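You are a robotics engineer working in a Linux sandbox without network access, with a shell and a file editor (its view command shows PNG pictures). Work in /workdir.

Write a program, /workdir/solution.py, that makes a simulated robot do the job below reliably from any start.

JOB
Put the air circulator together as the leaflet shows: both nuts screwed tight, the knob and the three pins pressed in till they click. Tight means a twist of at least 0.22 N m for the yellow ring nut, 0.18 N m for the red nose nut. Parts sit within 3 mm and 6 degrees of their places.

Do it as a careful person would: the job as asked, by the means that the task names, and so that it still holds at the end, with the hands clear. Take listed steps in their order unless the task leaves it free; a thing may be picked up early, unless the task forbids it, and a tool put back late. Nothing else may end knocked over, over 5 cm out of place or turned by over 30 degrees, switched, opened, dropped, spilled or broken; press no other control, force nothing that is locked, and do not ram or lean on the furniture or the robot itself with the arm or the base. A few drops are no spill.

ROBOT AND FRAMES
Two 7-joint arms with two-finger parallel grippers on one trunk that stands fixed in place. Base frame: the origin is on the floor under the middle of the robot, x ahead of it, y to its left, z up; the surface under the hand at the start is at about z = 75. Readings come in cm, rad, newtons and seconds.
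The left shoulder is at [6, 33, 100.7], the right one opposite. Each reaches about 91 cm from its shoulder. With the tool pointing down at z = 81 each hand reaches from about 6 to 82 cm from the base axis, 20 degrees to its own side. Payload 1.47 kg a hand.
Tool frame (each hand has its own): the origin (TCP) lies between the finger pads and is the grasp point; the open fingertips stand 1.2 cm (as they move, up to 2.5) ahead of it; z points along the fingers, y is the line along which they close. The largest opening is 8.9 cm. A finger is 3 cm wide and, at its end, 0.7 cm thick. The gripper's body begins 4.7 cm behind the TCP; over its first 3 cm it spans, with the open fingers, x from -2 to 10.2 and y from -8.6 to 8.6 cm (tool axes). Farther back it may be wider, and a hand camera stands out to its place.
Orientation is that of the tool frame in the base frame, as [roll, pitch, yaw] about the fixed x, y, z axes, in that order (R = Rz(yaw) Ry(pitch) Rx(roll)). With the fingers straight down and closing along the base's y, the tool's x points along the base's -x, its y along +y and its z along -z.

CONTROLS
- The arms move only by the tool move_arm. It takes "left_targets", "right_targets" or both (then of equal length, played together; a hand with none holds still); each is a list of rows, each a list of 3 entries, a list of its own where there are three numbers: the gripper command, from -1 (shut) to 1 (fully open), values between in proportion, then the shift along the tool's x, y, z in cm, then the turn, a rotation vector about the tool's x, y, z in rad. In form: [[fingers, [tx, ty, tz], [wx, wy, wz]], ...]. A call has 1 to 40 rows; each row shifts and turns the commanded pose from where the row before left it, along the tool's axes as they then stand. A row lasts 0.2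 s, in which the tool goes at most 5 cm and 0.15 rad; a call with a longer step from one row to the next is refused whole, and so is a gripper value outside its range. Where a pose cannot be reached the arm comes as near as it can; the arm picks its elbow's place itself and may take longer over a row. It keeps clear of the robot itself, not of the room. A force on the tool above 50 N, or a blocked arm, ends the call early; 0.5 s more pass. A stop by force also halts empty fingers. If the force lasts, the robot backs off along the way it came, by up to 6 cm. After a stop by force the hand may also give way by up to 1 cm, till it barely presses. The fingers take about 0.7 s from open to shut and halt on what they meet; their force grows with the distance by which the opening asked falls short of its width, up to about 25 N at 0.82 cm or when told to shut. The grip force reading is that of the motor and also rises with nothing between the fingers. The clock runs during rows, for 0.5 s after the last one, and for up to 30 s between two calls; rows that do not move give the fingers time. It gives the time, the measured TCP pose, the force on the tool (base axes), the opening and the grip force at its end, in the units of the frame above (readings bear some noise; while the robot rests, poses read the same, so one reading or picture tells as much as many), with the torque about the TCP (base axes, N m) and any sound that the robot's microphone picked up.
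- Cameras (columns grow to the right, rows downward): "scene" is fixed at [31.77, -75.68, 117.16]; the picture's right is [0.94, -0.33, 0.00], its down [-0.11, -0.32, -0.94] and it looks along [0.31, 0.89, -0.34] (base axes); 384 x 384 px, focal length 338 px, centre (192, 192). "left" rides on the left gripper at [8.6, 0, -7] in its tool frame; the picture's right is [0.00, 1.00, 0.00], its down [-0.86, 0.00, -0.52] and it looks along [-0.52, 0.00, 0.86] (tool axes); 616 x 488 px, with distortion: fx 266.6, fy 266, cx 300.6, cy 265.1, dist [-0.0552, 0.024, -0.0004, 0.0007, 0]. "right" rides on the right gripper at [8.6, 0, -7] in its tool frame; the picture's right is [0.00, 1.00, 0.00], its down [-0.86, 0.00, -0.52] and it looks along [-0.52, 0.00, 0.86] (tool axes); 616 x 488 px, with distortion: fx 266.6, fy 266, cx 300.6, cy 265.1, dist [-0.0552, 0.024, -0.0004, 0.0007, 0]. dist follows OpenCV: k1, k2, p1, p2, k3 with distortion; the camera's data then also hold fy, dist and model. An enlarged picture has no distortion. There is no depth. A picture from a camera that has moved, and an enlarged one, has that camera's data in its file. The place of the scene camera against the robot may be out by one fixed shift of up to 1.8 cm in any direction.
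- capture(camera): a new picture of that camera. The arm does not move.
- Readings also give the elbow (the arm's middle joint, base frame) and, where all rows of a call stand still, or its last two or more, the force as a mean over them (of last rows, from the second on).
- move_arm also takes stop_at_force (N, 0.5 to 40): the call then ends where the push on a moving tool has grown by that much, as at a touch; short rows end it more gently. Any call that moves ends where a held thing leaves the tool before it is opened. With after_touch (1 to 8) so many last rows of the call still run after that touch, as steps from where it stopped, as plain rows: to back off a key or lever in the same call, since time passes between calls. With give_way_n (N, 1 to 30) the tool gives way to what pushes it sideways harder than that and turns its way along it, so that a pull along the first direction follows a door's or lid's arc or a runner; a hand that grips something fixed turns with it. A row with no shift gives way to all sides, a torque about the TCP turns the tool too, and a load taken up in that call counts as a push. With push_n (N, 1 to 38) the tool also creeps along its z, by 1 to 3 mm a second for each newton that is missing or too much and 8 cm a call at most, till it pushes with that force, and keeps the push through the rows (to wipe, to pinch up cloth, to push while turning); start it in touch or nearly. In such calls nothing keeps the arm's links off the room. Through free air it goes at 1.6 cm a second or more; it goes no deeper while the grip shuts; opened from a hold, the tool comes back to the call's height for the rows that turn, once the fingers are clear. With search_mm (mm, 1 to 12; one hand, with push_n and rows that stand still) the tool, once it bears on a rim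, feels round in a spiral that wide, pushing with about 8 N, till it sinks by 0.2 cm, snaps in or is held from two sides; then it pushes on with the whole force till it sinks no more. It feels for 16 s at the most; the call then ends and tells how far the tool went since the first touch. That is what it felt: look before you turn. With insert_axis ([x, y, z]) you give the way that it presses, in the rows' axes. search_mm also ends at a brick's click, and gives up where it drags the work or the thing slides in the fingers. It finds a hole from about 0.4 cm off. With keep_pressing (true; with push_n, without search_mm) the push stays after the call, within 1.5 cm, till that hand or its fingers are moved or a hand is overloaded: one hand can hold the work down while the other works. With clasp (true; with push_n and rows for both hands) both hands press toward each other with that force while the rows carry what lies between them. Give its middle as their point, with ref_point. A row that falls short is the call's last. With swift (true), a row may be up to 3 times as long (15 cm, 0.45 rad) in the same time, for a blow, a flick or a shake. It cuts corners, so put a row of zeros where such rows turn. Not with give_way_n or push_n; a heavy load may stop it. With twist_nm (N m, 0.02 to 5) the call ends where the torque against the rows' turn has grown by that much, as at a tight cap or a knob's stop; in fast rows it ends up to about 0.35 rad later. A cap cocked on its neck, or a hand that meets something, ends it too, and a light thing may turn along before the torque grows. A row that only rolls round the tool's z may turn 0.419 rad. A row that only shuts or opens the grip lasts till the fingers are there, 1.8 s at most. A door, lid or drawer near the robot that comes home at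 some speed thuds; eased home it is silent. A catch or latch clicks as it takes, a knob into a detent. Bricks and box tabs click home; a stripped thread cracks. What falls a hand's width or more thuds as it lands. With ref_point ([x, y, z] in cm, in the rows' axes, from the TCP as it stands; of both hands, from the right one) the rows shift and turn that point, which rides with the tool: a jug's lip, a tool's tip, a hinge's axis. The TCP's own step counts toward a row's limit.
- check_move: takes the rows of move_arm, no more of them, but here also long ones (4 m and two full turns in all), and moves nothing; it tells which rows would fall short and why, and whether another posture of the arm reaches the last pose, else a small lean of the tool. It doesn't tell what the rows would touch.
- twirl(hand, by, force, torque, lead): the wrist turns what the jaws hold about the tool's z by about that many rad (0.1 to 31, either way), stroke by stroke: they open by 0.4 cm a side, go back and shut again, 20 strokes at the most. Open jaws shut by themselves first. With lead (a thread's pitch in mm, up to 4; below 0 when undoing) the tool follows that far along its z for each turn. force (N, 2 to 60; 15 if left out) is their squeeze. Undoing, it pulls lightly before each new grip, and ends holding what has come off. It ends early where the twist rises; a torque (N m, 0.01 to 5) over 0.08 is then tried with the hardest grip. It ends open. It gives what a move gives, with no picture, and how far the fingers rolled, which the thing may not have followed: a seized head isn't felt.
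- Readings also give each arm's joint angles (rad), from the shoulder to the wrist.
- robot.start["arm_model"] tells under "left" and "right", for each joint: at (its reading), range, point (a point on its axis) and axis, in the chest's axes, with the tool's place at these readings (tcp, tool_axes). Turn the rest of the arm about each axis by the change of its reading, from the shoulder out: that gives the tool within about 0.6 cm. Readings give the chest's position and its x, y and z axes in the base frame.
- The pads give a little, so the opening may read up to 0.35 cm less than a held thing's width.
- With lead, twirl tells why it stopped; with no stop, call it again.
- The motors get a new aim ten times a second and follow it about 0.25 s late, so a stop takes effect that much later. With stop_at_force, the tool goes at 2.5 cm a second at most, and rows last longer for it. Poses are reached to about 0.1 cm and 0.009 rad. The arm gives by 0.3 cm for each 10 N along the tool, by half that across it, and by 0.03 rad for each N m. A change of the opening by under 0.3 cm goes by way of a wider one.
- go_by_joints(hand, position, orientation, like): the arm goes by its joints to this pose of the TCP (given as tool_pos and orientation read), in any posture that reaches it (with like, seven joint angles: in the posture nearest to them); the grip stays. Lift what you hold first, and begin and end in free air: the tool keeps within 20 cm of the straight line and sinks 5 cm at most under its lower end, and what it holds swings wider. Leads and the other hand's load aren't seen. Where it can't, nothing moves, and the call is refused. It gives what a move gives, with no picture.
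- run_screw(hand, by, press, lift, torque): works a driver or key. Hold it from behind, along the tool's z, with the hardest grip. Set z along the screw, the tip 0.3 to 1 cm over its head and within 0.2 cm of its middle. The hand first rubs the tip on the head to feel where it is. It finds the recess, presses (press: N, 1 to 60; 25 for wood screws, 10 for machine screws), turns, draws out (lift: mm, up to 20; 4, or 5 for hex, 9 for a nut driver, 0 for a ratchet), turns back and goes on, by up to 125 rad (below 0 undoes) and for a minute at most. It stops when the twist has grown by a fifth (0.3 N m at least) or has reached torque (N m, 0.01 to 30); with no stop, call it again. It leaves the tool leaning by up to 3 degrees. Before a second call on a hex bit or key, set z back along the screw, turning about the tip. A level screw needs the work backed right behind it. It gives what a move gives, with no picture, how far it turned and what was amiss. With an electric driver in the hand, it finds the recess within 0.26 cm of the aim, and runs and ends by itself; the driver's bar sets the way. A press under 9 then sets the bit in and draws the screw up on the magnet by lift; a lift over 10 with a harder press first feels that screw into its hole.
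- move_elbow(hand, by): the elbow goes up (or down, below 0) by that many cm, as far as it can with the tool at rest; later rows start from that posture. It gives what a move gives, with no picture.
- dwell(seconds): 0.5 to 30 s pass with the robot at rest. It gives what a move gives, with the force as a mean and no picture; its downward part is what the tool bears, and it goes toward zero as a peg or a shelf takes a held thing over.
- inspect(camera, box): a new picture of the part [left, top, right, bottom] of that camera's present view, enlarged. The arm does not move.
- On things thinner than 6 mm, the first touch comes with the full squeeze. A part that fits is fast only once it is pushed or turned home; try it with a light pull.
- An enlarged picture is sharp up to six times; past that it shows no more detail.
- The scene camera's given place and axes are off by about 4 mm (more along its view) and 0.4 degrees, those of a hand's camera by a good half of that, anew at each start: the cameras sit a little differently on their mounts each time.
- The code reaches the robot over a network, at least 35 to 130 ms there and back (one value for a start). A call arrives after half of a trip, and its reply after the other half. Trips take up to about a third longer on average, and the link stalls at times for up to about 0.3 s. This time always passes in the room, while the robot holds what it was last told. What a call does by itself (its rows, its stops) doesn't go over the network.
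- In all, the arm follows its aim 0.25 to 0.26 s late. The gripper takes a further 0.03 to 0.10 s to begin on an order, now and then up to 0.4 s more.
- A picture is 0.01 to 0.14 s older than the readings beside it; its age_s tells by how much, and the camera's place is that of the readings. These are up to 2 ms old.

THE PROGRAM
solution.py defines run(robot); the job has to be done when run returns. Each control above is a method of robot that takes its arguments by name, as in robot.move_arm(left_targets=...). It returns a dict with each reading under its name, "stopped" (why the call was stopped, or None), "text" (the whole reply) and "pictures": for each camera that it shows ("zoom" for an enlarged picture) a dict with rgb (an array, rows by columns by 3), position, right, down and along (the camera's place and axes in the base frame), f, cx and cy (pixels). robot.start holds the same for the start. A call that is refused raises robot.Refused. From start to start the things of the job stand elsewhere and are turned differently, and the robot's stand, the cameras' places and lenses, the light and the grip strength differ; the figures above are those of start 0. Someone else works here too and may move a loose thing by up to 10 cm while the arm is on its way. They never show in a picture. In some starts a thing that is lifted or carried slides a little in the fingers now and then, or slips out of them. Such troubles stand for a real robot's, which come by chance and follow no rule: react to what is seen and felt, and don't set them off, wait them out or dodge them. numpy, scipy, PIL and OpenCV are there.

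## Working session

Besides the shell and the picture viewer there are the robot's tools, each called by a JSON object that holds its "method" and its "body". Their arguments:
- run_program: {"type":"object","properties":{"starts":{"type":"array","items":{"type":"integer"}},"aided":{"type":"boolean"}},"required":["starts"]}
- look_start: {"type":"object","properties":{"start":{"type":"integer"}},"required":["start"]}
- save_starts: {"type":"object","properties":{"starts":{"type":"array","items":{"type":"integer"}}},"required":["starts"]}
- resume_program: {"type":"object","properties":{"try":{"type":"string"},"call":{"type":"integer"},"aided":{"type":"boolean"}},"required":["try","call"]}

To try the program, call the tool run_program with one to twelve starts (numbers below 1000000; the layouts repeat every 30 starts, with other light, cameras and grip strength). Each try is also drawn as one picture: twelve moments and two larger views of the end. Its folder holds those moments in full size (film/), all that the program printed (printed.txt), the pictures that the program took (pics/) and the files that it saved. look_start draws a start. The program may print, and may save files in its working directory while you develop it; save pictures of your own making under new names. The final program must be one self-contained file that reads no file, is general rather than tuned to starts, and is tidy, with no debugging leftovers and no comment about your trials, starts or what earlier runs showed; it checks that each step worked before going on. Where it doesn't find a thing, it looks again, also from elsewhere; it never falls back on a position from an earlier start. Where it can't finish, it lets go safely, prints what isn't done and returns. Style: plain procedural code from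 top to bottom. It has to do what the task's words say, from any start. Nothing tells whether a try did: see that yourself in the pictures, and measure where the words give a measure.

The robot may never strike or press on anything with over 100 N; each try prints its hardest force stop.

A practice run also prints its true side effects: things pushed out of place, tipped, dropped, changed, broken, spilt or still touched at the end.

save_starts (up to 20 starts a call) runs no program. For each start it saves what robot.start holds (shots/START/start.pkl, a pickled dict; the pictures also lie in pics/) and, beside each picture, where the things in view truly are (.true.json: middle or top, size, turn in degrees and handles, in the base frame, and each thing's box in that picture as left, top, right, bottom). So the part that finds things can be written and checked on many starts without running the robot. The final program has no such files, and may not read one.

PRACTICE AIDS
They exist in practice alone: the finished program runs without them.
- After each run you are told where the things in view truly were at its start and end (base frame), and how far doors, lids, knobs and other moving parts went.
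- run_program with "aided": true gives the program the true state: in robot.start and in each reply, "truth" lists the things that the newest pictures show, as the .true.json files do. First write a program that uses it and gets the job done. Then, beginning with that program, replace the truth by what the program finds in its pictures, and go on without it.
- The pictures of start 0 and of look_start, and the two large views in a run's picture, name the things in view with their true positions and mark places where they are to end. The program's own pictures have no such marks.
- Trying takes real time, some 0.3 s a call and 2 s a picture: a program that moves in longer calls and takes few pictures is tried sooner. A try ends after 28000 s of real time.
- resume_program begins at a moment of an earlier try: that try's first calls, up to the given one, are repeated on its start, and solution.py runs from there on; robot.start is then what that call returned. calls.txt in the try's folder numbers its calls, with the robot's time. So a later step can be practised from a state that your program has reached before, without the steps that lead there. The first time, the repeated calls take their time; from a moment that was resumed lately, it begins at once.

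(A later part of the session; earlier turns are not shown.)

```bash
cd /workdir; cat /tmp/t5.py; echo ------; cat /tmp/t9.py; echo -----; cat dev/dbg.py; cat dev/build.sh; cat dev/hook_drop3.py; ls runs/035_start76
```

```text
import sys; sys.path.insert(0,'/workdir/dev')
from fits import *
w=pickle.load(open(sorted(glob.glob('/workdir/runs/%s/world_*'%sys.argv[1]),key=lambda s:int(s.split('_')[-1][:-4]))[-1],'rb')); world.update(w); world['loose']=[]; world['tried']=[]
b=world['base'][0]; print(b)
G=[m.carrying_grips('pin',k)[0] for k in (0,.3,-.3,.6,-.6)]; part=m.PARTS['pin']
def ok(pose):
    return any(np.isfinite(m.grip_cost(h,m.compose(pose,g),m.gripper(part['width']+1.8,1.8),4)).any() for g in G for h in m.SIDES)
t=time.time()
print('az   ',' '.join('%4d'%a for a in range(0,360,30)))
for r in (10.8,11.5,12.5,14,17):
  o=''
  for az in range(0,360,30):
    xy=b[:2]+r*np.array([np.cos(np.radians(az)),np.sin(np.radians(az))])
    inv=ok((np.r_[xy,78.5],m.turn([0,np.pi,0])))
    n=0
    for a in range(0,180,45):
        R=m.yawed(np.radians(a+az))@m.turn([0,np.pi/2,0]); n+=ok((np.r_[xy,76.69]-1.75*R[:,2],R))
    o+='  %s/%d'%('I' if inv else '-',n)
  print('%5.1f'%r,o,flush=True)
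print(time.time()-t)
------
import sys; sys.path.insert(0,'/workdir/dev')
from fits import *
from main import *
w=pickle.load(open('/workdir/runs/%s'%sys.argv[1],'rb')); world.update(w); world['tried']=[]; world['loose']=[]
def goals_of(name):
    part=PARTS[name]; goals=[free_spot(name)]
    for lean in SMALL[name][1]:
        height = part['size'] * np.sin(lean) + max(-part['height'] * np.cos(lean), 0) + 0.4
        goals += [(goals[0][0] + height * UP, yawed(azimuth) @ turn([0, lean, 0])) for azimuth in SPINS[::4]]
    return goals
def desc(pose,pl):
    h,g,goal=pl; a,b=compose(pose,g),compose(goal,g)
    return '%s lean %2.0f>%2.0f roll %4.1f>%4.1f str %.0f>%.0f tilt %3.0f'%(h[0],np.degrees(tilt(-a[1])),np.degrees(tilt(-b[1])),swing_and_roll(h,a)[1],swing_and_roll(h,b)[1],stretch(h,a),stretch(h,b),np.degrees(tilt(goal[1])))
for name in sys.argv[2:]:
    part=PARTS[name]; spot=free_spot(name)[0]; print(name,spot); band=np.mean(part['band'])
    for lean,az in [(np.pi,0)]+[(np.pi/2,a) for a in range(0,360,30)]:
        R=yawed(np.radians(az))@turn([0,lean,0]); pose=levelled(name,(spot+(part['width']/2 if lean<2 else part['height']-band)*UP-band*R[:,2],R))
        t=time.time(); pl=plan_moves(name,pose,goals_of(name),*carrying_grips(name,0))
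        o='  %3.0f top to %3d: %s (%d, %.0fs)'%(np.degrees(lean),az,desc(pose,pl[0]) if pl else None,len(pl),time.time()-t)
        if name=='pin' and lean<2:
            for ear in range(3):
                q=plan_moves(name,pose,[seat_of(name,ear)],*fitting_grips(name)); o+=' | '+(desc(pose,q[0])[:28] if q else '-')
        print(o,flush=True)
-----


# ======== development hooks ========
import os, pickle, time, sys
np.set_printoptions(precision=2, suppress=True, linewidth=200)
_D = dict(n=0, calls=0, truth={}, best=0)
_KEY = {'speed knob':'knob','nose':'nose nut','ring nut':'ring nut','push pin':'pin','impeller':'impeller','rear':'rear guard','black front':'front guard','circulator base':'base'}
def _log(*a, loud=False):
    t = ' '.join(str(x) for x in a)
    with open('log.txt', 'a') as f: f.write('%4d %6.1f ' % (_D['calls'], world['readings']['t']) + t + '\n')
    if loud: print(t)
def _true(t):
    k = [v for n, v in _KEY.items() if n in t['name']]
    if not k or 'foot_top_z' not in t: return None
    k = k[0]; a = np.radians(t['yaw'] + 90); off = {'rear guard':1.1,'front guard':1.1,'impeller':.45,'base':-2.4}.get(k, 0)
    return k, np.array([t['centre'][0]-off*np.cos(a), t['centre'][1]-off*np.sin(a), t['foot_top_z'][0]]), t['yaw']+90, t['tilt']
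def _why(t):
    t = t.split('; the commanded pose')[0].replace('the force on the tool changed by as much as was asked', 'TOUCH').replace('stopped in row ', 'STOP').replace(' (left hand)', '').replace(' (right hand)', '')
    return t[:200]
_call = call
def call(control, **k):
    r = _call(control, **k); _D['calls'] += 1
    if 'text' not in r: _log('REFUSED', control, r['stopped'], loud=True)
    if r.get('truth'): _D['truth'] = [x for x in map(_true, r['truth']) if x]
    if 'left_tool_pos' in r and control not in ('capture', 'inspect'):
        h = k.get('hand') or ('left' if 'left_targets' in k else 'right')
        extra = [l[:200].replace(' hand out of reach, approached as far as the arm can', ' SHORT').replace('tool went since the first touch', 'went') for l in r['text'].split('\n') if not l.startswith(('left_','right_','chest','t:','left joints','right joints','stopped','stops so far'))]
        opts = {a: b for a, b in k.items() if a in ('stop_at_force','push_n','search_mm','torque')}
        _log('    ', control[:5], h[0], len(k.get(h+'_targets', [])), ' '.join('%s=%s' % (a[:4], b) for a, b in opts.items()), np.array(r[h+'_tool_pos']), 'F', np.array(r[h+'_ft_force']), 'w', r[h+'_grip_width'], 'J' + ','.join('%.1f' % j for j in r[h+'_joint angles']), _why(r['stopped'] or ''), *extra)
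    return r
def _pack(v):
    return dict({k: v[k] for k in ('eye','axes','lens','tool','hand') if k in v}, png=cv2.imencode('.png', v['rgb'])[1], hidden=cv2.imencode('.png', v['hidden'])[1])
def _record(kind, name, start, views, spread, reach, res):
    if name == 'fingers': _log('fingers', res[0][0], round(res[1], 2)); return
    if 'foot' in name and res[1] < .3: return
    (p, R), sc = res; _D['n'] += 1; who = sys._getframe(2).f_code.co_name
    tr = [t for t in _D['truth'] if t[0] == ('base' if name == 'collar' else name)]
    tr = min(tr, key=lambda t: norm(t[1]-p)) if tr else None
    mid = p + PARTS[name]['height']/2*R[:,2]*[1,1,0] if name in PARTS else p
    _log('  fit#%d' % _D['n'], who, name, 'score %.2f' % sc, p, 'moved', p-start[0], 'tilt %.1f' % np.degrees(tilt(R)), 'yaw %.1f' % np.degrees(heading(R)),
         ('| err %s yaw %.0f tilt %.0f' % (mid-tr[1], tr[2], tr[3])) if tr else '')
    os.makedirs('fits', exist_ok=True)
    pickle.dump(dict(who=who, name=name, start=start, views=[_pack(v) for v in views], spread=spread, reach=reach, result=res, truth=tr), open('fits/%03d.pkl' % _D['n'], 'wb'))
_fit, _best = fit, best_fit
def fit(name, pose, views, spread, reach):
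    res = _fit(name, pose, views, spread, reach)
    if not _D['best']: _record('fit', name, pose, views, spread, reach, res)
    return res
def best_fit(name, middles, rotations, views, spread, reach):
    _D['best'] = 1; res = _best(name, middles, rotations, views, spread, reach); _D['best'] = 0
    _record('best', name, (middles[0] - MODELS[name]['middle']*UP, UPRIGHT), views, spread, reach, res); return res
def _short(x):
    if isinstance(x, tuple) and len(x) == 2 and isinstance(x[0], np.ndarray): return str(x[0])
    if isinstance(x, tuple): return '(' + ', '.join(_short(y) for y in x) + ')'
    if isinstance(x, (list, dict)): return '..'
    return str(x)
def _trace(fn, loud=False):
    f = globals()[fn]
    def g(*a):
        _log('>', fn, *[_short(x) for x in a]); r = f(*a); _log('<', fn, _short(r)); return r
    globals()[fn] = g
for _f in ('pick_up','insert','set_down','move_aside','tighten','draw_fan_nearer','inspect_seat','find_part','look_at_fan'): _trace(_f)
_chart = chart_parts
def chart_parts(views):
    r = _chart(views); _log('  chart', ' '.join(k[:3] + ':' + ','.join('%.0f/%.0f=%.2f' % (p[0], p[1], s) for p, s in v) for k, v in r.items())); return r
_plan = plan_move
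def plan_move(name, pose, goals, grips, costs):
    r = _plan(name, pose, goals, grips, costs); _D['plans'] = _D.get('plans', 0) + 1
    if r:
        h, g, s = r; a, b = compose(pose, g), compose(s, g); lean = np.arctan2(g[1][2,0], -g[1][2,2])
        _D['plan'] = '%s%+.0f' % (h[0].upper(), np.degrees(lean))
        _log('  plan', name, _D['plan'], 'grip', g[0], 'roll %.1f>%.1f stretch %.0f>%.0f' % (swing_and_roll(h,a)[1], swing_and_roll(h,b)[1], stretch(h,a), stretch(h,b)), 'lean %.0f>%.0f goal tilt %.0f' % (np.degrees(tilt(-a[1])), np.degrees(tilt(-b[1])), np.degrees(tilt(s[1]))) if len(goals) > 1 or tilt(pose[1]) > .1 else '')
    else: _log('  plan', name, 'NONE')
    return r
_fit_part = fit_part
def fit_part(name, ear):
    if len(STEPS) - len(world['to do']) >= STOP_AFTER: return False
    pickle.dump({k: v for k, v in world.items() if k not in ('robot','readings')}, open('world_%d.pkl' % _D['calls'], 'wb'))
    _D['plans'] = 0; _log('=====', name, ear); r = _fit_part(name, ear)
    _log('=====', name[:5], 'ok' if r else 'FAILED', _D.get('plan'), 'x%d' % _D['plans'] if _D['plans'] != 1 else '', loud=not r or _D['plans'] != 1); return r
_bearings = get_bearings
def get_bearings():
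    if not RESUME: return _bearings()
    world.update(pickle.load(open(RESUME, 'rb'))); _D['calls'] = int(RESUME.split('_')[-1][:-4]); return True
#!/bin/bash
# build.sh [stop_after] [resume pickle] [extra hook file]
cd /workdir
{ cat dev/main.py dev/dbg.py; echo "STOP_AFTER = ${1:-99}"; echo "RESUME = '${2}'"; [ -n "$3" ] && cat $3; } > solution.py
python3 -c "import ast;ast.parse(open('solution.py').read())"

_RNG = np.random.default_rng(int(os.getcwd().split('start')[-1]))
ATTEMPTS = 8
_bring = bring_over
def bring_over(hand, name, held, seat, hover):
    key = 'dropped%d' % len(world['to do'])
    if name != 'pin' or _D.get(key) or seat[0][2] < 85:
        return _bring(hand, name, held, seat, hover)
    _D[key] = 1
    goal = compose(raised(seat, hover), inverse(held))
    poses = route(hand, goal, np.vstack([gripper(reading(hand, 'grip_width')), *load_of(name, held)]))
    glide(hand, poses[:int(_RNG.uniform(0.3, 0.95) * len(poses)) + 1])
    _log('HOOK DROP', name, carry(tool(hand), held[0]), seat[0])
    work_fingers(hand, PARTS[name]['width'] + 1.8); call('dwell', seconds=1)
    return None
_reachable = reachable
def reachable(hand, goals, balls):
    r = _reachable(hand, goals, balls)
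    if not r: _log('  UNREACHABLE', hand, *['%s roll %.1f lean %.0f' % (g[0], swing_and_roll(hand, g)[1], np.degrees(tilt(-g[1]))) for g in goals], _D['text'][:150].replace('\n', ' '))
    return r
_call2 = call
def call(control, **k):
    r = _call2(control, **k); _D['text'] = r.get('text') or r['stopped']; return r
_fit_part2 = fit_part
def fit_part(name, ear):
    r = _fit_part2(name, ear)
    if not r and name == 'pin' and len(world['to do']) > 1: _log('GAVE UP', loud=True)
    return r
calls.txt
film
film.png
fits
log.txt
pics
printed.txt
solution.py
world_123.pkl
world_155.pkl
world_18.pkl
world_195.pkl
world_221.pkl
world_304.pkl
world_355.pkl
world_47.pkl
world_79.pkl
```

```bash
cd /workdir; for s in 76 79 91 92 93 99; do echo "== $s"; grep -n "plan_move\|NO PLAN\|None" runs/035_start$s/log.txt | tail -4 | cut -c1-220; done
```

```text
== 76
599: 423 1188.1 < pick_up None
600: 423 1188.1 < move_aside None
618: 431 1208.5 < move_aside None
636: 439 1231.1 < move_aside None
== 79
586: 406 1080.5 < move_aside None
603: 413 1098.0 < move_aside None
619: 420 1114.7 < move_aside None
635: 427 1131.9 < move_aside None
== 91
614: 428 1211.2 < move_aside None
632: 436 1238.7 < move_aside None
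650: 444 1268.9 < move_aside None
668: 452 1294.5 < move_aside None
== 92
632: 451 1286.6 < move_aside None
650: 459 1314.5 < move_aside None
668: 467 1339.7 < move_aside None
685: 475 1368.0 < move_aside None
== 93
629: 456 1240.6 < move_aside None
647: 464 1270.8 < move_aside None
664: 472 1297.7 < move_aside None
681: 480 1328.1 < move_aside None
== 99
630: 451 1241.7 < move_aside None
647: 459 1267.3 < move_aside None
664: 467 1296.0 < move_aside None
680: 474 1316.2 < move_aside None
```

```bash
cd /workdir; for s in 76 79 91 92 93 99 74 77 78 90 96 48; do echo "== $s"; [ -f runs/035_start$s/log.txt ] && grep -n "=====\|HOOK\|> move_aside\|fit_round_part pin\|right_way_round pin " runs/035_start$s/log.txt | sed -n '/===== pin/,$p' | cut -c1-170 | awk '{k=$4 $5 $6 $7; if (k!=p) print; p=k}' | head -16; done
```

```text
== 76
282: 221  715.4 ===== pin 0
288: 228  731.3   fit#43 fit_round_part pin score 0.85 [ 46.96 -25.04  76.19] moved [0.08 0.09 0.29] tilt 0.3 yaw 0.0 | err [0.05 0.26 0.29] yaw 182 tilt 0
301: 236  746.2 HOOK DROP pin [60.46 -1.66 94.88] [61.29  0.38 88.68]
323: 254  776.9   fit#47 fit_round_part pin score 0.37 [59.7   3.19 74.98] moved [ 0.5   1.01 -0.92] tilt 4.9 yaw 0.1 | err [ 0.61  0.08 -0.72] yaw 180 tilt 90
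324: 254  776.9   fit#48 fit_round_part pin score 0.73 [57.81  2.97 77.19] moved [-1.38  0.79  1.29] tilt 89.0 yaw 0.2 | err [ 0.01 -0.04  1.49] yaw 180 tilt 90
328: 254  776.9 > move_aside pin [57.81  2.97 76.69]
341: 262  801.1   fit#50 fit_round_part pin score 0.38 [59.91  3.16 74.85] moved [ 0.63  1.01 -1.05] tilt 5.0 yaw -0.0 | err [ 0.74  0.07 -0.85] yaw 180 tilt 90
342: 262  801.1   fit#51 fit_round_part pin score 0.56 [57.69  3.01 77.17] moved [-1.58  0.86  1.27] tilt 89.3 yaw 1.5 | err [-0.11  0.01  1.47] yaw 180 tilt 90
346: 262  801.1 > move_aside pin [57.69  3.01 76.69]
359: 270  830.1   fit#53 fit_round_part pin score 0.37 [59.73  3.15 74.94] moved [ 0.47  0.98 -0.96] tilt 4.4 yaw 0.0 | err [ 0.64  0.05 -0.76] yaw 180 tilt 90
360: 270  830.1   fit#54 fit_round_part pin score 0.71 [57.82  2.94 77.2 ] moved [-1.44  0.77  1.3 ] tilt 88.7 yaw 1.7 | err [ 0.02 -0.07  1.5 ] yaw 180 tilt 90
363: 270  830.1 > move_aside pin [57.82  2.94 76.69]
376: 278  853.1   fit#55 fit_round_part pin score 0.75 [ 61.42 -23.67  75.92] moved [-0.17 -0.14  0.02] tilt 3.0 yaw -0.0 | err [-0.13 -0.02  0.02] yaw 33 tilt 0
410: 304  891.0 ===== pin ok R+0 x20
411: 304  891.0 ===== pin 1
418: 312  905.2   fit#60 fit_round_part pin score 0.74 [ 45.46 -37.52  75.81] moved [ 0.15 -0.07 -0.09] tilt 3.5 yaw -0.0 | err [-0.02 -0.01 -0.09] yaw 179 tilt 0
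== 79
284: 223  698.9 ===== pin 0
290: 230  714.6   fit#43 fit_round_part pin score 0.85 [ 48.42 -21.53  76.14] moved [0.05 0.08 0.24] tilt 0.6 yaw -0.0 | err [0.01 0.16 0.24] yaw 223 tilt 0
305: 240  738.7 HOOK DROP pin [56.8   9.88 94.38] [56.93  9.84 88.68]
326: 257  763.7   fit#47 fit_round_part pin score 0.36 [62.19 12.75 75.17] moved [ 0.17 -0.69 -0.73] tilt 11.3 yaw 0.2 | err [-0.76  0.42 -0.43] yaw -30 tilt 90
327: 257  763.7   fit#48 fit_round_part pin score 0.69 [64.25 11.6  76.84] moved [ 2.23 -1.84  0.94] tilt 93.7 yaw -29.7 | err [-0.08 -0.06  1.24] yaw -30 tilt 90
330: 257  763.7 > move_aside pin [64.25 11.6  76.69]
342: 264  779.5   fit#49 fit_round_part pin score 0.38 [62.55 12.58 74.77] moved [ 0.46 -0.89 -1.13] tilt 5.2 yaw 0.2 | err [-0.55  0.34 -0.83] yaw -30 tilt 90
343: 264  779.5   fit#50 fit_round_part pin score 0.71 [64.24 11.69 76.76] moved [ 2.15 -1.77  0.86] tilt 93.5 yaw -46.3 | err [-0.1   0.02  1.16] yaw -30 tilt 90
346: 264  779.5 > move_aside pin [64.24 11.69 76.69]
358: 271  796.9   fit#51 fit_round_part pin score 0.36 [62.39 12.84 75.19] moved [ 0.35 -0.59 -0.71] tilt 6.7 yaw 0.3 | err [-0.68  0.45 -0.41] yaw -30 tilt 90
359: 271  796.9   fit#52 fit_round_part pin score 0.72 [64.26 11.65 76.83] moved [ 2.22 -1.78  0.93] tilt 91.4 yaw -29.8 | err [-0.07 -0.01  1.23] yaw -30 tilt 90
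363: 271  796.9 > move_aside pin [64.26 11.65 76.69]
375: 278  817.8   fit#54 fit_round_part pin score 0.88 [ 44.93 -25.05  76.14] moved [0.07 0.07 0.24] tilt 0.4 yaw -0.0 | err [0.03 0.14 0.24] yaw 121 tilt 0
407: 302  859.3 ===== pin ok L+0 x20
408: 302  859.3 ===== pin 1
414: 309  871.9   fit#59 fit_round_part pin score 0.36 [62.41 12.78 75.  ] moved [ 0.43 -0.64 -0.9 ] tilt 7.1 yaw 0.3 | err [-0.65  0.39 -0.6 ] yaw -30 tilt 90
== 91
299: 237  749.8 ===== pin 0
307: 246  766.1   fit#44 fit_round_part pin score 0.77 [50.03 -5.14 76.1 ] moved [ 0.01 -0.09  0.2 ] tilt 1.8 yaw 0.0 | err [ 0.05 -0.11  0.2 ] yaw 169 tilt 0
322: 256  787.1 HOOK DROP pin [55.93  5.01 95.09] [61.98 14.75 88.68]
343: 273  824.2   fit#48 fit_round_part pin score 0.20 [58.43 12.98 76.22] moved [0.36 0.78 0.32] tilt 11.1 yaw -0.0 | err [-0.32 -0.75  0.52] yaw 113 tilt 90
344: 273  824.2   fit#49 fit_round_part pin score 0.63 [58.06 14.88 76.57] moved [-0.    2.67  0.67] tilt 87.2 yaw -75.9 | err [ 0.06 -0.02  0.87] yaw 113 tilt 90
348: 273  824.2 > move_aside pin [58.06 14.88 76.69]
361: 281  850.2   fit#51 fit_round_part pin score 0.23 [58.37 13.   75.78] moved [ 0.29  0.77 -0.12] tilt 4.4 yaw -0.0 | err [-0.22 -0.73  0.08] yaw 113 tilt 90
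362: 281  850.2   fit#52 fit_round_part pin score 0.62 [58.05 14.86 76.75] moved [-0.04  2.63  0.85] tilt 88.1 yaw -76.2 | err [ 0.05 -0.04  1.05] yaw 113 tilt 90
366: 281  850.2 > move_aside pin [58.05 14.86 76.69]
379: 289  878.1   fit#54 fit_round_part pin score 0.18 [58.24 13.01 75.65] moved [ 0.18  0.81 -0.25] tilt 2.9 yaw -0.2 | err [-0.22 -0.74 -0.05] yaw 113 tilt 90
380: 289  878.1   fit#55 fit_round_part pin score 0.69 [58.02 14.93 76.96] moved [-0.04  2.73  1.06] tilt 85.2 yaw -61.1 | err [0.03 0.03 1.26] yaw 113 tilt 90
384: 289  878.1 > move_aside pin [58.02 14.93 76.69]
397: 297  902.1   fit#57 fit_round_part pin score 0.84 [49.14 -9.44 76.17] moved [ 0.23 -0.12  0.27] tilt 0.8 yaw -0.0 | err [ 0.13 -0.12  0.27] yaw 36 tilt 0
430: 322  943.8 ===== pin ok L+0 x20
431: 322  943.8 ===== pin 1
437: 329  961.1   fit#62 fit_round_part pin score 0.19 [58.24 13.05 75.9 ] moved [ 0.16  0.89 -0.  ] tilt 3.0 yaw 0.1 | err [-0.33 -0.67  0.2 ] yaw 113 tilt 90
== 92
307: 245  783.7 ===== pin 0
314: 253  807.9   fit#44 fit_round_part pin score 0.85 [51.31 11.05 76.04] moved [-0.1  -0.12  0.14] tilt 1.0 yaw -0.0 | err [-0.07 -0.04  0.14] yaw -26 tilt 0
328: 262  819.5 HOOK DROP pin [61.37 17.66 94.15] [64.66 19.65 88.68]
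350: 280  852.0   fit#48 fit_round_part pin score 0.87 [51.8   1.38 76.15] moved [-0.03  0.01  0.25] tilt 0.2 yaw 0.0 | err [0.   0.07 0.25] yaw 101 tilt 0
378: 300  886.0 ===== pin ok L+0 x2
379: 300  886.0 ===== pin 1
386: 308  906.8   fit#53 fit_round_part pin score 0.82 [ 60.06 -30.76  76.1 ] moved [-0.12  0.16  0.2 ] tilt 0.2 yaw 0.0 | err [-0.04  0.14  0.2 ] yaw 127 tilt 0
402: 319  930.6 HOOK DROP pin [ 67.4  -15.1   88.43] [79.86 11.12 88.68]
423: 336  960.8   fit#57 fit_round_part pin score 0.36 [59.43 16.57 74.96] moved [ 0.47 -0.51 -0.94] tilt 5.0 yaw 0.1 | err [-0.37 -0.4  -0.84] yaw 55 tilt 90
424: 336  960.8   fit#58 fit_round_part pin score 0.74 [60.35 18.08 76.99] moved [1.39 1.   1.09] tilt 91.4 yaw 60.4 | err [-0.08  0.01  1.19] yaw 55 tilt 90
427: 336  960.8 > move_aside pin [60.35 18.08 76.69]
440: 344  986.6   fit#59 fit_round_part pin score 0.36 [59.35 16.4  74.98] moved [ 0.37 -0.78 -0.92] tilt 5.9 yaw 0.2 | err [-0.39 -0.47 -0.82] yaw 55 tilt 90
441: 344  986.6   fit#60 fit_round_part pin score 0.73 [60.37 18.04 76.98] moved [1.38 0.86 1.08] tilt 91.4 yaw 46.7 | err [-0.07 -0.03  1.18] yaw 55 tilt 90
445: 344  986.6 > move_aside pin [60.37 18.04 76.69]
458: 352 1015.5   fit#62 fit_round_part pin score 0.36 [59.41 16.52 74.92] moved [ 0.35 -0.55 -0.98] tilt 4.8 yaw 0.1 | err [-0.38 -0.42 -0.88] yaw 55 tilt 90
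459: 352 1015.5   fit#63 fit_round_part pin score 0.73 [60.37 18.08 76.97] moved [1.31 1.02 1.07] tilt 91.3 yaw 60.5 | err [-0.07  0.01  1.17] yaw 55 tilt 90
== 93
352: 279  814.5 ===== pin 0
360: 288  836.5   fit#51 fit_round_part pin score 0.75 [ 61.15 -15.27  75.96] moved [-0.22  0.05  0.06] tilt 2.8 yaw -0.0 | err [ 0.   -0.14  0.06] yaw 105 tilt 0
377: 300  861.0 HOOK DROP pin [60.95 10.37 94.05] [60.94 10.31 88.68]
399: 318  903.0   fit#55 fit_round_part pin score 0.83 [ 51.41 -34.93  76.22] moved [-0.16 -0.06  0.32] tilt 1.1 yaw -0.0 | err [ 0.1  -0.21  0.32] yaw -38 tilt 0
432: 343  961.3   fit#59 fit_round_part pin score 0.27 [55.62 -4.66 76.1 ] moved [ 0.06 -0.55  0.2 ] tilt 8.5 yaw -0.2 | err [ 0.04 -0.51  0.4 ] yaw 94 tilt 90
433: 343  961.3   fit#60 fit_round_part pin score 0.71 [55.63 -2.69 76.99] moved [0.07 1.42 1.09] tilt 93.7 yaw 88.6 | err [0.03 0.01 1.29] yaw 94 tilt 90
435: 343  961.3   fit#62 right_way_round pin score 0.42 [55.87 -6.4  76.69] moved [-0.03 -0.21 -0.07] tilt 88.0 yaw 83.9 | err [ 0.08 -1.1   0.99] yaw 94 tilt 90
438: 343  961.3 > move_aside pin [55.87 -6.4  76.69]
451: 351  992.6   fit#63 fit_round_part pin score 0.25 [55.33 -3.88 76.43] moved [-0.15  0.07  0.53] tilt 8.7 yaw -0.5 | err [-0.56  0.07  0.73] yaw 94 tilt 90
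452: 351  992.6   fit#64 fit_round_part pin score 0.72 [55.64 -2.65 76.98] moved [0.15 1.3  1.08] tilt 87.0 yaw -89.5 | err [0.01 0.05 1.28] yaw 94 tilt 90
454: 351  992.6   fit#66 right_way_round pin score 0.35 [55.72 -6.19 77.23] moved [-0.12 -0.04  0.06] tilt 95.4 yaw -88.4 | err [-0.04 -0.89  1.53] yaw 94 tilt 90
457: 351  992.6 > move_aside pin [55.72 -6.2  76.69]
470: 359 1017.1   fit#67 fit_round_part pin score 0.89 [ 61.55 -41.42  76.22] moved [-0.27  0.08  0.32] tilt 0.7 yaw 0.0 | err [-0.05 -0.2   0.32] yaw -66 tilt 0
516: 396 1074.9 ===== pin ok R+22 x15
517: 396 1074.9 ===== pin 1
524: 404 1098.3   fit#75 fit_round_part pin score 0.27 [55.63 -4.65 76.02] moved [ 0.1  -0.59  0.12] tilt 8.4 yaw -0.2 | err [ 0.04 -0.49  0.32] yaw 94 tilt 90
== 99
293: 231  715.0 ===== pin 0
300: 239  736.1   fit#46 fit_round_part pin score 0.78 [ 45.59 -18.38  76.15] moved [-0.11 -0.32  0.25] tilt 2.3 yaw -0.0 | err [ 0.1  -0.12  0.25] yaw 173 tilt 0
315: 249  756.5 HOOK DROP pin [52.94 11.12 94.94] [56.68 24.32 88.68]
336: 266  786.1   fit#50 fit_round_part pin score 0.32 [49.6  10.13 75.05] moved [ 0.21 -0.57 -0.85] tilt 9.3 yaw 0.2 | err [ 0.32  0.42 -0.55] yaw 226 tilt 90
337: 266  786.1   fit#51 fit_round_part pin score 0.60 [48.3   9.02 76.86] moved [-1.08 -1.68  0.96] tilt 94.7 yaw -120.1 | err [-0.01  0.06  1.26] yaw 226 tilt 90
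340: 266  786.1 > move_aside pin [48.3   9.01 76.69]
369: 289  841.1   fit#55 fit_round_part pin score 0.39 [44.03 -1.2  74.77] moved [-0.65 -0.02 -0.91] tilt 5.7 yaw -0.0 | err [-0.65 -0.07 -0.83] yaw -6 tilt 90
370: 289  841.1   fit#56 fit_round_part pin score 0.64 [46.06 -1.31 76.63] moved [ 1.38 -0.13  0.95] tilt 87.6 yaw -175.3 | err [-0.03 -0.04  1.03] yaw -6 tilt 90
402: 312  889.7 ===== pin ok L-45 x6
403: 312  889.7 ===== pin 1
410: 320  911.4   fit#62 fit_round_part pin score 0.32 [ 44.89 -20.98  74.99] moved [ 0.32 -0.25 -0.91] tilt 4.1 yaw -0.3 | err [ 0.65  0.34 -0.61] yaw 201 tilt 90
411: 320  911.4   fit#63 fit_round_part pin score 0.62 [ 42.98 -21.9   76.56] moved [-1.6  -1.17  0.66] tilt 89.9 yaw -26.7 | err [-0.02 -0.01  0.96] yaw 201 tilt 90
414: 320  911.4 > move_aside pin [ 42.98 -21.9   76.69]
440: 343  961.8   fit#66 fit_round_part pin score 0.42 [44.34 -1.11 74.91] moved [-0.37  0.1   0.17] tilt 12.4 yaw 0.8 | err [-0.76  0.19 -0.69] yaw -15 tilt 90
441: 343  961.8   fit#67 fit_round_part pin score 0.67 [46.53 -1.92 76.49] moved [ 1.82 -0.72  1.75] tilt 90.8 yaw -38.6 | err [-0.02 -0.06  0.89] yaw -15 tilt 90
454: 351  984.2 HOOK DROP pin [53.71  4.03 91.98] [56.74  6.97 88.68]
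== 74
307: 244  705.8 ===== pin 0
313: 251  721.1   fit#45 fit_round_part pin score 0.86 [47.75  7.18 76.32] moved [ 0.18 -0.18  0.42] tilt 0.3 yaw 0.0 | err [0.14 0.08 0.42] yaw 103 tilt 0
326: 259  734.1 HOOK DROP pin [61.06 19.52 94.01] [61.01 19.65 88.68]
371: 292  775.1 ===== pin ok L+0 x2
372: 292  775.1 ===== pin 1
378: 299  786.4   fit#53 fit_round_part pin score 0.73 [62.21 -2.64 76.03] moved [-0.25 -0.18  0.13] tilt 3.4 yaw -0.0 | err [-0.13 -0.09  0.13] yaw 11 tilt 0
394: 310  808.0 HOOK DROP pin [72.96  8.21 94.93] [76.2  11.13 88.68]
416: 328  837.1   fit#57 fit_round_part pin score 0.73 [ 54.68 -29.51  76.05] moved [ 0.16 -0.06  0.15] tilt 4.1 yaw -0.1 | err [0.09 0.14 0.15] yaw 233 tilt 0
455: 359  883.4 ===== pin ok L+22 x2
456: 359  883.4 ===== pin 2
462: 366  900.3   fit#62 fit_round_part pin score 0.16 [ 83.7  -13.7   76.15] moved [0.8  0.07 0.25] tilt 9.6 yaw -0.4 | err [-1.81 -1.16  1.15] yaw 231 tilt 90
463: 366  900.3   fit#63 fit_round_part pin score 0.73 [ 86.1  -11.62  75.48] moved [ 3.19  2.15 -0.42] tilt 90.2 yaw 17.9 | err [-0.01 -0.04  0.48] yaw 231 tilt 90
466: 366  900.3 > move_aside pin [ 86.1  -11.62  75.79]
479: 374  928.1   fit#64 fit_round_part pin score 0.10 [ 82.6  -13.89  75.98] moved [-0.26  0.04  0.08] tilt 7.5 yaw 0.3 | err [-2.85 -1.21  0.98] yaw 231 tilt 90
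480: 374  928.1   fit#65 fit_round_part pin score 0.75 [ 86.12 -11.64  75.45] moved [ 3.26  2.29 -0.45] tilt 89.3 yaw -172.1 | err [-0.   -0.05  0.45] yaw 231 tilt 90
483: 374  928.1 > move_aside pin [ 86.12 -11.64  75.79]
== 77
290: 229  718.5 ===== pin 0
296: 236  734.4   fit#43 fit_round_part pin score 0.82 [46.64 11.67 76.24] moved [0.24 0.01 0.34] tilt 0.7 yaw 0.0 | err [0.14 0.05 0.34] yaw 229 tilt 0
309: 244  748.2 HOOK DROP pin [62.01 19.74 94.08] [62.01 19.71 88.68]
354: 277  796.1 ===== pin ok L+0 x2
355: 277  796.1 ===== pin 1
361: 284  810.3   fit#51 fit_round_part pin score 0.84 [46.   -4.83 75.96] moved [ 0.06 -0.26  0.06] tilt 0.9 yaw -0.0 | err [ 0.   -0.11  0.06] yaw 69 tilt 0
377: 295  832.7 HOOK DROP pin [67.46  5.91 96.69] [77.03 10.87 88.68]
398: 312  857.7   fit#55 fit_round_part pin score 0.36 [ 56.61 -15.17  74.8 ] moved [ 0.4  -0.53 -1.1 ] tilt 7.9 yaw 0.3 | err [-0.51 -0.33 -0.8 ] yaw 208 tilt 90
399: 312  857.7   fit#56 fit_round_part pin score 0.66 [ 57.97 -14.12  76.55] moved [1.76 0.51 0.65] tilt 90.3 yaw 59.0 | err [-0.18 -0.02  0.95] yaw 208 tilt 90
431: 335  908.2 ===== pin ok L-45 x2
432: 335  908.2 ===== pin 1
439: 343  928.5   fit#62 fit_round_part pin score 0.86 [ 52.91 -32.79  76.04] moved [ 0.03 -0.12  0.14] tilt 0.3 yaw 0.0 | err [0.02 0.01 0.14] yaw 83 tilt 0
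454: 353  950.6 HOOK DROP pin [ 62.98 -14.13  88.4 ] [77.02 10.94 88.68]
475: 370  978.3   fit#66 fit_round_part pin score 0.79 [ 58.65 -21.05  75.07] moved [ 0.23 -0.13 -0.83] tilt 0.2 yaw 0.0 | err [-0.04  0.14 -0.83] yaw 33 tilt 180
477: 370  978.3   fit#68 right_way_round pin score 0.86 [ 58.68 -21.12  78.56] moved [ 0.02 -0.06 -0.02] tilt 179.1 yaw 0.0 | err [-0.03  0.09  2.66] yaw 33 tilt 180
480: 370  978.3 > move_aside pin [ 58.67 -21.1   78.5 ]
== 78
310: 244  771.5 ===== pin 0
317: 252  796.1   fit#48 fit_round_part pin score 0.84 [ 51.02 -23.47  76.15] moved [-0.12  0.18  0.25] tilt 0.3 yaw 0.0 | err [0.02 0.13 0.25] yaw -75 tilt 0
333: 263  821.4 HOOK DROP pin [56.86 -3.08 95.1 ] [60.61  9.67 88.68]
355: 281  857.6   fit#52 fit_round_part pin score 0.86 [ 59.34 -25.92  76.1 ] moved [-0.17 -0.1   0.2 ] tilt 0.4 yaw -0.0 | err [-0.06 -0.21  0.2 ] yaw 129 tilt 0
387: 305  908.8 ===== pin ok R+15 x2
388: 305  908.8 ===== pin 1
395: 313  929.3   fit#57 fit_round_part pin score 0.85 [ 46.39 -39.95  76.09] moved [-0.08 -0.11  0.19] tilt 1.3 yaw -0.0 | err [ 0.01 -0.23  0.19] yaw 162 tilt 0
408: 321  943.9 HOOK DROP pin [ 58.33 -23.07  84.98] [75.83  1.26 88.68]
432: 341  989.6   fit#61 fit_round_part pin score 0.04 [ 56.15 -21.71  75.78] moved [ 0.4   0.04 -0.12] tilt 1.7 yaw 0.0 | err [-0.08  2.01  0.18] yaw -88 tilt 90
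433: 341  989.6   fit#62 fit_round_part pin score 0.68 [ 56.21 -22.61  76.81] moved [ 0.46 -0.87  0.91] tilt 90.0 yaw 130.5 | err [ 0.05 -0.21  1.21] yaw -88 tilt 90
436: 341  989.6 > move_aside pin [ 56.21 -22.61  76.69]
448: 348 1008.4   fit#63 fit_round_part pin score 0.40 [ 56.14 -24.8   74.7 ] moved [ 0.17 -0.86 -1.2 ] tilt 9.0 yaw -0.1 | err [ 0.01 -0.91 -0.9 ] yaw -88 tilt 90
449: 348 1008.4   fit#64 fit_round_part pin score 0.66 [ 56.26 -22.45  76.58] moved [0.3  1.49 0.68] tilt 87.0 yaw -112.3 | err [ 0.11 -0.05  0.98] yaw -88 tilt 90
452: 348 1008.4 > move_aside pin [ 56.26 -22.45  76.69]
479: 372 1065.2   fit#67 fit_round_part pin score 0.37 [ 51.84 -13.43  74.59] moved [ 0.01 -0.03  0.07] tilt 5.6 yaw -0.0 | err [ 0.12 -0.58 -1.21] yaw -75 tilt 90
480: 372 1065.2   fit#68 fit_round_part pin score 0.63 [ 51.28 -11.58  76.65] moved [-0.55  1.83  2.13] tilt 86.3 yaw -90.6 | err [0.02 0.07 0.85] yaw -75 tilt 90
== 90
361: 281  840.3 ===== pin 0
367: 288  856.9   fit#54 fit_round_part pin score 0.73 [48.61 -4.76 76.05] moved [-0.17 -0.06  0.15] tilt 3.4 yaw -0.0 | err [-0.11  0.04  0.15] yaw 254 tilt 0
383: 299  880.0 HOOK DROP pin [57.06 11.03 95.06] [61.91 19.75 88.68]
404: 316  905.6   fit#58 fit_round_part pin score 0.71 [ 57.32 -21.64  76.08] moved [-0.2   0.06  0.18] tilt 3.2 yaw -0.0 | err [-0.11  0.05  0.18] yaw -52 tilt 0
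436: 340  956.2 ===== pin ok L+15 x2
437: 340  956.2 ===== pin 1
444: 348  970.9   fit#63 fit_round_part pin score 0.73 [ 59.06 -30.64  76.05] moved [-0.2  -0.03  0.15] tilt 3.0 yaw -0.0 | err [-0.08  0.07  0.15] yaw -37 tilt 0
459: 361 1004.6   fit#65 fit_round_part pin score 0.32 [ 64.94 -29.91  75.18] moved [ 0.78 -0.1  -0.72] tilt 7.8 yaw -0.7 | err [ 0.86  0.22 -0.42] yaw 8 tilt 90
460: 361 1004.6   fit#66 fit_round_part pin score 0.57 [ 62.69 -30.16  76.74] moved [-1.47 -0.35  0.84] tilt 90.8 yaw 171.6 | err [0.08 0.12 1.14] yaw 8 tilt 90
464: 361 1004.6 > move_aside pin [ 62.69 -30.16  76.69]
491: 382 1050.8   fit#69 fit_round_part pin score 0.36 [ 56.63 -18.54  76.31] moved [-0.22 -0.23  0.41] tilt 7.5 yaw -0.0 | err [-0.02  0.02  0.61] yaw 38 tilt 134
492: 382 1050.8   fit#70 fit_round_part pin score 0.47 [ 56.85 -18.5   74.75] moved [-0.   -0.18 -1.15] tilt 14.8 yaw -57.3 | err [ 0.47 -0.   -0.95] yaw 38 tilt 134
507: 395 1089.4   fit#72 fit_round_part pin score 0.38 [ 56.61 -18.57  76.16] moved [-0.26 -0.29  0.26] tilt 8.3 yaw 0.0 | err [-0.01 -0.    0.46] yaw 38 tilt 134
508: 395 1089.4   fit#73 fit_round_part pin score 0.46 [ 58.1  -18.4   75.59] moved [ 1.24 -0.11 -0.31] tilt 31.5 yaw -179.2 | err [ 0.73  0.06 -0.11] yaw 38 tilt 134
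524: 405 1118.4 HOOK DROP pin [61.   -1.48 92.21] [61.87  2.36 88.68]
546: 423 1160.6   fit#78 fit_round_part pin score 0.77 [53.07  1.48 75.17] moved [ 0.15  0.23 -0.73] tilt 0.1 yaw -0.0 | err [ 0.08  0.18 -0.73] yaw -41 tilt 180
== 96
305: 240  770.2 ===== pin 0
312: 248  794.3   fit#47 fit_round_part pin score 0.73 [ 49.2  -17.66  75.89] moved [-0.23  0.14 -0.01] tilt 3.2 yaw 0.0 | err [-0.14 -0.   -0.01] yaw 47 tilt 0
326: 257  816.9 HOOK DROP pin [58.47  5.21 95.07] [60.47  9.87 88.68]
348: 275  853.4   fit#51 fit_round_part pin score 0.82 [ 52.   -41.67  75.99] moved [-0.11  0.16  0.09] tilt 1.7 yaw 0.0 | err [-0.04  0.04  0.09] yaw 261 tilt 0
378: 297  902.4 ===== pin ok R+15 x2
379: 297  902.4 ===== pin 1
386: 305  922.2   fit#56 fit_round_part pin score 0.79 [ 58.82 -44.11  75.17] moved [-0.03 -1.09 -0.73] tilt 21.9 yaw -0.2 | err [-0.02 -0.13  0.57] yaw -51 tilt 23
387: 305  922.2   fit#57 fit_round_part pin score 0.80 [ 58.83 -44.12  75.17] moved [-0.02 -1.1  -0.73] tilt 22.2 yaw -0.4 | err [-0.02 -0.13  0.57] yaw -51 tilt 23
401: 313  944.1 HOOK DROP pin [72.34 -6.48 95.14] [75.62  1.28 88.68]
425: 333  988.7   fit#62 fit_round_part pin score 0.36 [ 80.67 -16.3   74.94] moved [ 0.29  0.6  -0.96] tilt 8.2 yaw 0.3 | err [-0.75 -0.07 -0.66] yaw 182 tilt 90
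426: 333  988.7   fit#63 fit_round_part pin score 0.72 [ 82.74 -16.4   76.62] moved [2.35 0.5  0.72] tilt 88.6 yaw -152.5 | err [-0.06 -0.05  1.02] yaw 182 tilt 90
429: 333  988.7 > move_aside pin [ 82.74 -16.4   76.69]
442: 341 1006.7   fit#64 fit_round_part pin score 0.40 [ 80.76 -16.37  74.99] moved [ 0.45  0.58 -0.91] tilt 5.7 yaw 0.1 | err [-0.7  -0.1  -0.61] yaw 182 tilt 90
443: 341 1006.7   fit#65 fit_round_part pin score 0.70 [ 82.68 -16.48  76.78] moved [2.36 0.47 0.88] tilt 92.8 yaw -37.0 | err [-0.12 -0.1   1.18] yaw 182 tilt 90
476: 366 1065.8 ===== pin ok R-45 x8
477: 366 1065.8 ===== pin 1
== 48
```

```bash
cd /workdir; cat dev/fits.py; sed -n 560,602p runs/035_start76/log.txt | cut -c1-220
```

```text
import sys; sys.path.insert(0,'/workdir/dev')
from offline import *
import glob
def unpack(v):
    rgb=cv2.imdecode(v['png'],1); return dict(v,rgb=rgb,tones=m.tones(rgb),hidden=cv2.imdecode(v['hidden'],0))
def get(path):
    f=pickle.load(open(path,'rb')); f['views']=[unpack(v) for v in f['views']]; f['path']=path; return f
def fitfile(run,n): return get('/workdir/runs/%s/fits/%03d.pkl'%(run,int(n)))
def allfits(pattern,name=None,who=None):
    for p in sorted(glob.glob('/workdir/runs/%s/fits/*.pkl'%pattern)):
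        f=pickle.load(open(p,'rb'))
        if (name is None or f['name']==name) and (who is None or f['who']==who): yield get(p)
def crop(v,name,pose,im,margin=1.25,size=488):
    u=m.project(v,m.outline(m.MODELS[name],pose,dict(v,hidden=v['hidden']*0))[:,:3])
    if len(u)==0: return im
    c=(u.max(0)+u.min(0))/2; r=max((u.max(0)-u.min(0)).max()/2*margin,30)
    s=size/2/r; return cv2.warpAffine(im,np.array([[s,0,size/2-s*c[0]],[0,s,size/2-s*c[1]]]),(size,size),flags=cv2.INTER_CUBIC)
if __name__=='__main__':
    ims=[]; a=sys.argv[1:]; zoom=a[0]=='-z'; a=a[zoom:]
    for x in a:
        if not x.isdigit(): run=x; continue
        f=fitfile(run,x)
        for v in f['views']:
            im=draw(v,f['name'],f['result'][0]); ims.append(crop(v,f['name'],f['result'][0],im,2) if zoom else im)
    n=len(ims); cols=2 if n<=4 else 3 if n<=9 else 4
    show(ims,'/tmp/a.png',cols,min(1,1300/cols/ims[0].shape[1]))
 399 1108.1   fit#81 fit_round_part pin score 0.71 [57.84  2.97 77.21] moved [-1.27  0.95  1.31] tilt 88.7 yaw 1.4 | err [ 0.04 -0.04  1.51] yaw 180 tilt 90
 399 1108.1   fit#82 <genexpr> pin foot score 0.47 [57.59  2.99 77.16] moved [-0.25  0.03 -0.05] tilt 90.8 yaw 176.5 
 399 1108.1 < find_part [57.84  2.97 77.21]
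 399 1108.1   plan pin NONE
 399 1108.1 > move_aside pin [57.84  2.97 77.21]
 399 1108.1   plan pin NONE
 400 1119.6      move_ l 19  [ 36.22  42.18 107.87] F [-0.4  0.   0.2] w 8.89 J-2.8,1.3,2.4,2.7,-0.2,1.0,-0.8 
 401 1124.8      go_by l 0  [ 36.    41.95 108.  ] F [-0.3 -0.1  0. ] w 8.89 J-0.1,-1.0,-0.5,2.7,0.3,1.0,-1.1 
 402 1124.8   plan pin R-95 grip [-1.98  0.84  0.61] roll 2.2>0.1 stretch 58>52 lean 16>5 goal tilt 90
 402 1124.8 > pick_up right pin [57.84  2.97 77.21] [-1.98  0.84  0.61]
 403 1131.6      move_ r 28  [58.48  4.38 82.58] F [-0.3  1.3 -0.8] w 3.34 J0.5,0.9,0.4,1.2,-0.6,1.3,-1.9 
 404 1131.6   fit#83 pick_up pin score 0.20 [57.74  3.32 77.21] moved [-0.09  0.35 -0.  ] tilt 88.7 yaw -0.2 | err [-0.06  0.31  1.51] yaw 180 tilt 90
 404 1131.6 < pick_up None
 404 1131.6 < move_aside None
 404 1131.6 > find_part pin [ 61.36 -17.05  88.68] 5
 405 1138.1      move_ r 29  [ 36.23 -41.91 108.  ] F [ 0.2 -0.6 -0.8] w 3.34 J-0.2,-0.9,-0.4,2.6,0.4,1.1,-1.3 
 406 1139.4      move_ r 1  [ 36.23 -41.9  108.  ] F [ 0.  -0.1 -0.1] w 8.9 J-0.2,-0.9,-0.4,2.6,0.4,1.1,-1.3 
 408 1139.4   chart pin:59/2=0.73,59/4=0.36
 409 1145.5      move_ l 23  [51.41  0.26 85.88] F [-0.7 -0.2  0.1] w 8.89 J-1.1,-0.9,1.9,2.2,0.5,0.3,0.8 
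 411 1152.5      move_ l 32  [60.95 10.33 85.42] F [-0.4 -0.1  0.5] w 8.89 J-2.5,-0.7,2.5,1.6,1.2,1.4,-2.2 
 412 1152.5   fit#84 fit_round_part pin score 0.36 [59.67  3.2  74.98] moved [ 0.44  1.06 -0.92] tilt 4.7 yaw 0.1 | err [ 0.58  0.09 -0.72] yaw 180 tilt 90
 412 1152.5   fit#85 fit_round_part pin score 0.71 [57.77  2.98 77.27] moved [-1.46  0.83  1.37] tilt 90.8 yaw -134.6 | err [-0.03 -0.03  1.57] yaw 180 tilt 90
 412 1152.5   fit#86 <genexpr> pin foot score 0.58 [57.66  3.06 77.22] moved [-0.11  0.08 -0.05] tilt 90.5 yaw -120.4 
 412 1152.5 < find_part [57.77  2.98 77.27]
 412 1152.5   plan pin NONE
 412 1152.5 > move_aside pin [57.77  2.98 77.27]
 412 1152.5   plan pin NONE
 413 1166.9      move_ l 19  [ 36.09  41.89 107.95] F [0.1 0.1 0. ] w 8.89 J-2.8,1.3,2.4,2.7,-0.2,1.0,-0.7 
 414 1172.7      go_by l 0  [ 36.    41.96 107.96] F [-0.5 -0.6  0.1] w 8.89 J-0.1,-1.0,-0.5,2.7,0.3,1.0,-1.1 
 415 1172.7   plan pin R-95 grip [-1.98  0.84  0.61] roll 2.2>0.1 stretch 59>52 lean 16>5 goal tilt 90
 415 1172.7 > pick_up right pin [57.77  2.98 77.27] [-1.98  0.84  0.61]
 416 1179.5      move_ r 28  [58.54  4.55 82.64] F [-0.6  0.4 -0.4] w 3.36 J0.5,0.9,0.4,1.2,-0.6,1.3,-1.9 
 417 1179.5   fit#87 pick_up pin score 0.54 [57.35  3.34 77.27] moved [-0.42  0.36 -0.  ] tilt 90.8 yaw 179.6 | err [-0.45  0.33  1.57] yaw 180 tilt 90
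 418 1180.3      move_ r 1 stop=5 [58.29  4.77 82.7 ] F [0.  0.3 1.2] w 3.36 J0.5,0.9,0.4,1.2,-0.6,1.3,-1.9 
 419 1181.1      move_ r 1 stop=5 [58.31  4.99 82.63] F [ 0.3  0.1 -0.5] w 3.36 J0.5,0.9,0.4,1.2,-0.6,1.3,-1.9 
 420 1183.0      move_ r 7 stop=5 [58.01  4.13 79.26] F [0.4 0.5 0.2] w 3.36 J0.5,0.9,0.4,1.2,-0.6,1.2,-1.9 
 421 1184.2      move_ r 1  [57.9  4.3 79.6] F [-2.7  0.7  4.1] w 0.02 J0.5,0.9,0.4,1.2,-0.6,1.2,-1.9 
 422 1185.8      move_ r 1  [57.88  4.29 79.6 ] F [ 0.   1.1 -0.3] w 3.41 J0.5,0.9,0.4,1.2,-0.6,1.2,-1.9 
 423 1188.1      move_ r 9 stop=12 [58.25  4.94 82.6 ] F [-0.6  0.3  0.1] w 3.41 J0.5,0.9,0.4,1.2,-0.5,1.3,-1.9 
 423 1188.1 < pick_up None
 423 1188.1 < move_aside None
 423 1188.1 > find_part pin [ 61.36 -17.05  88.68] 6
 424 1194.5      move_ r 29  [ 36.11 -42.05 108.2 ] F [0.1 0.5 0.4] w 3.41 J-0.2,-0.9,-0.4,2.6,0.4,1.1,-1.3 
```

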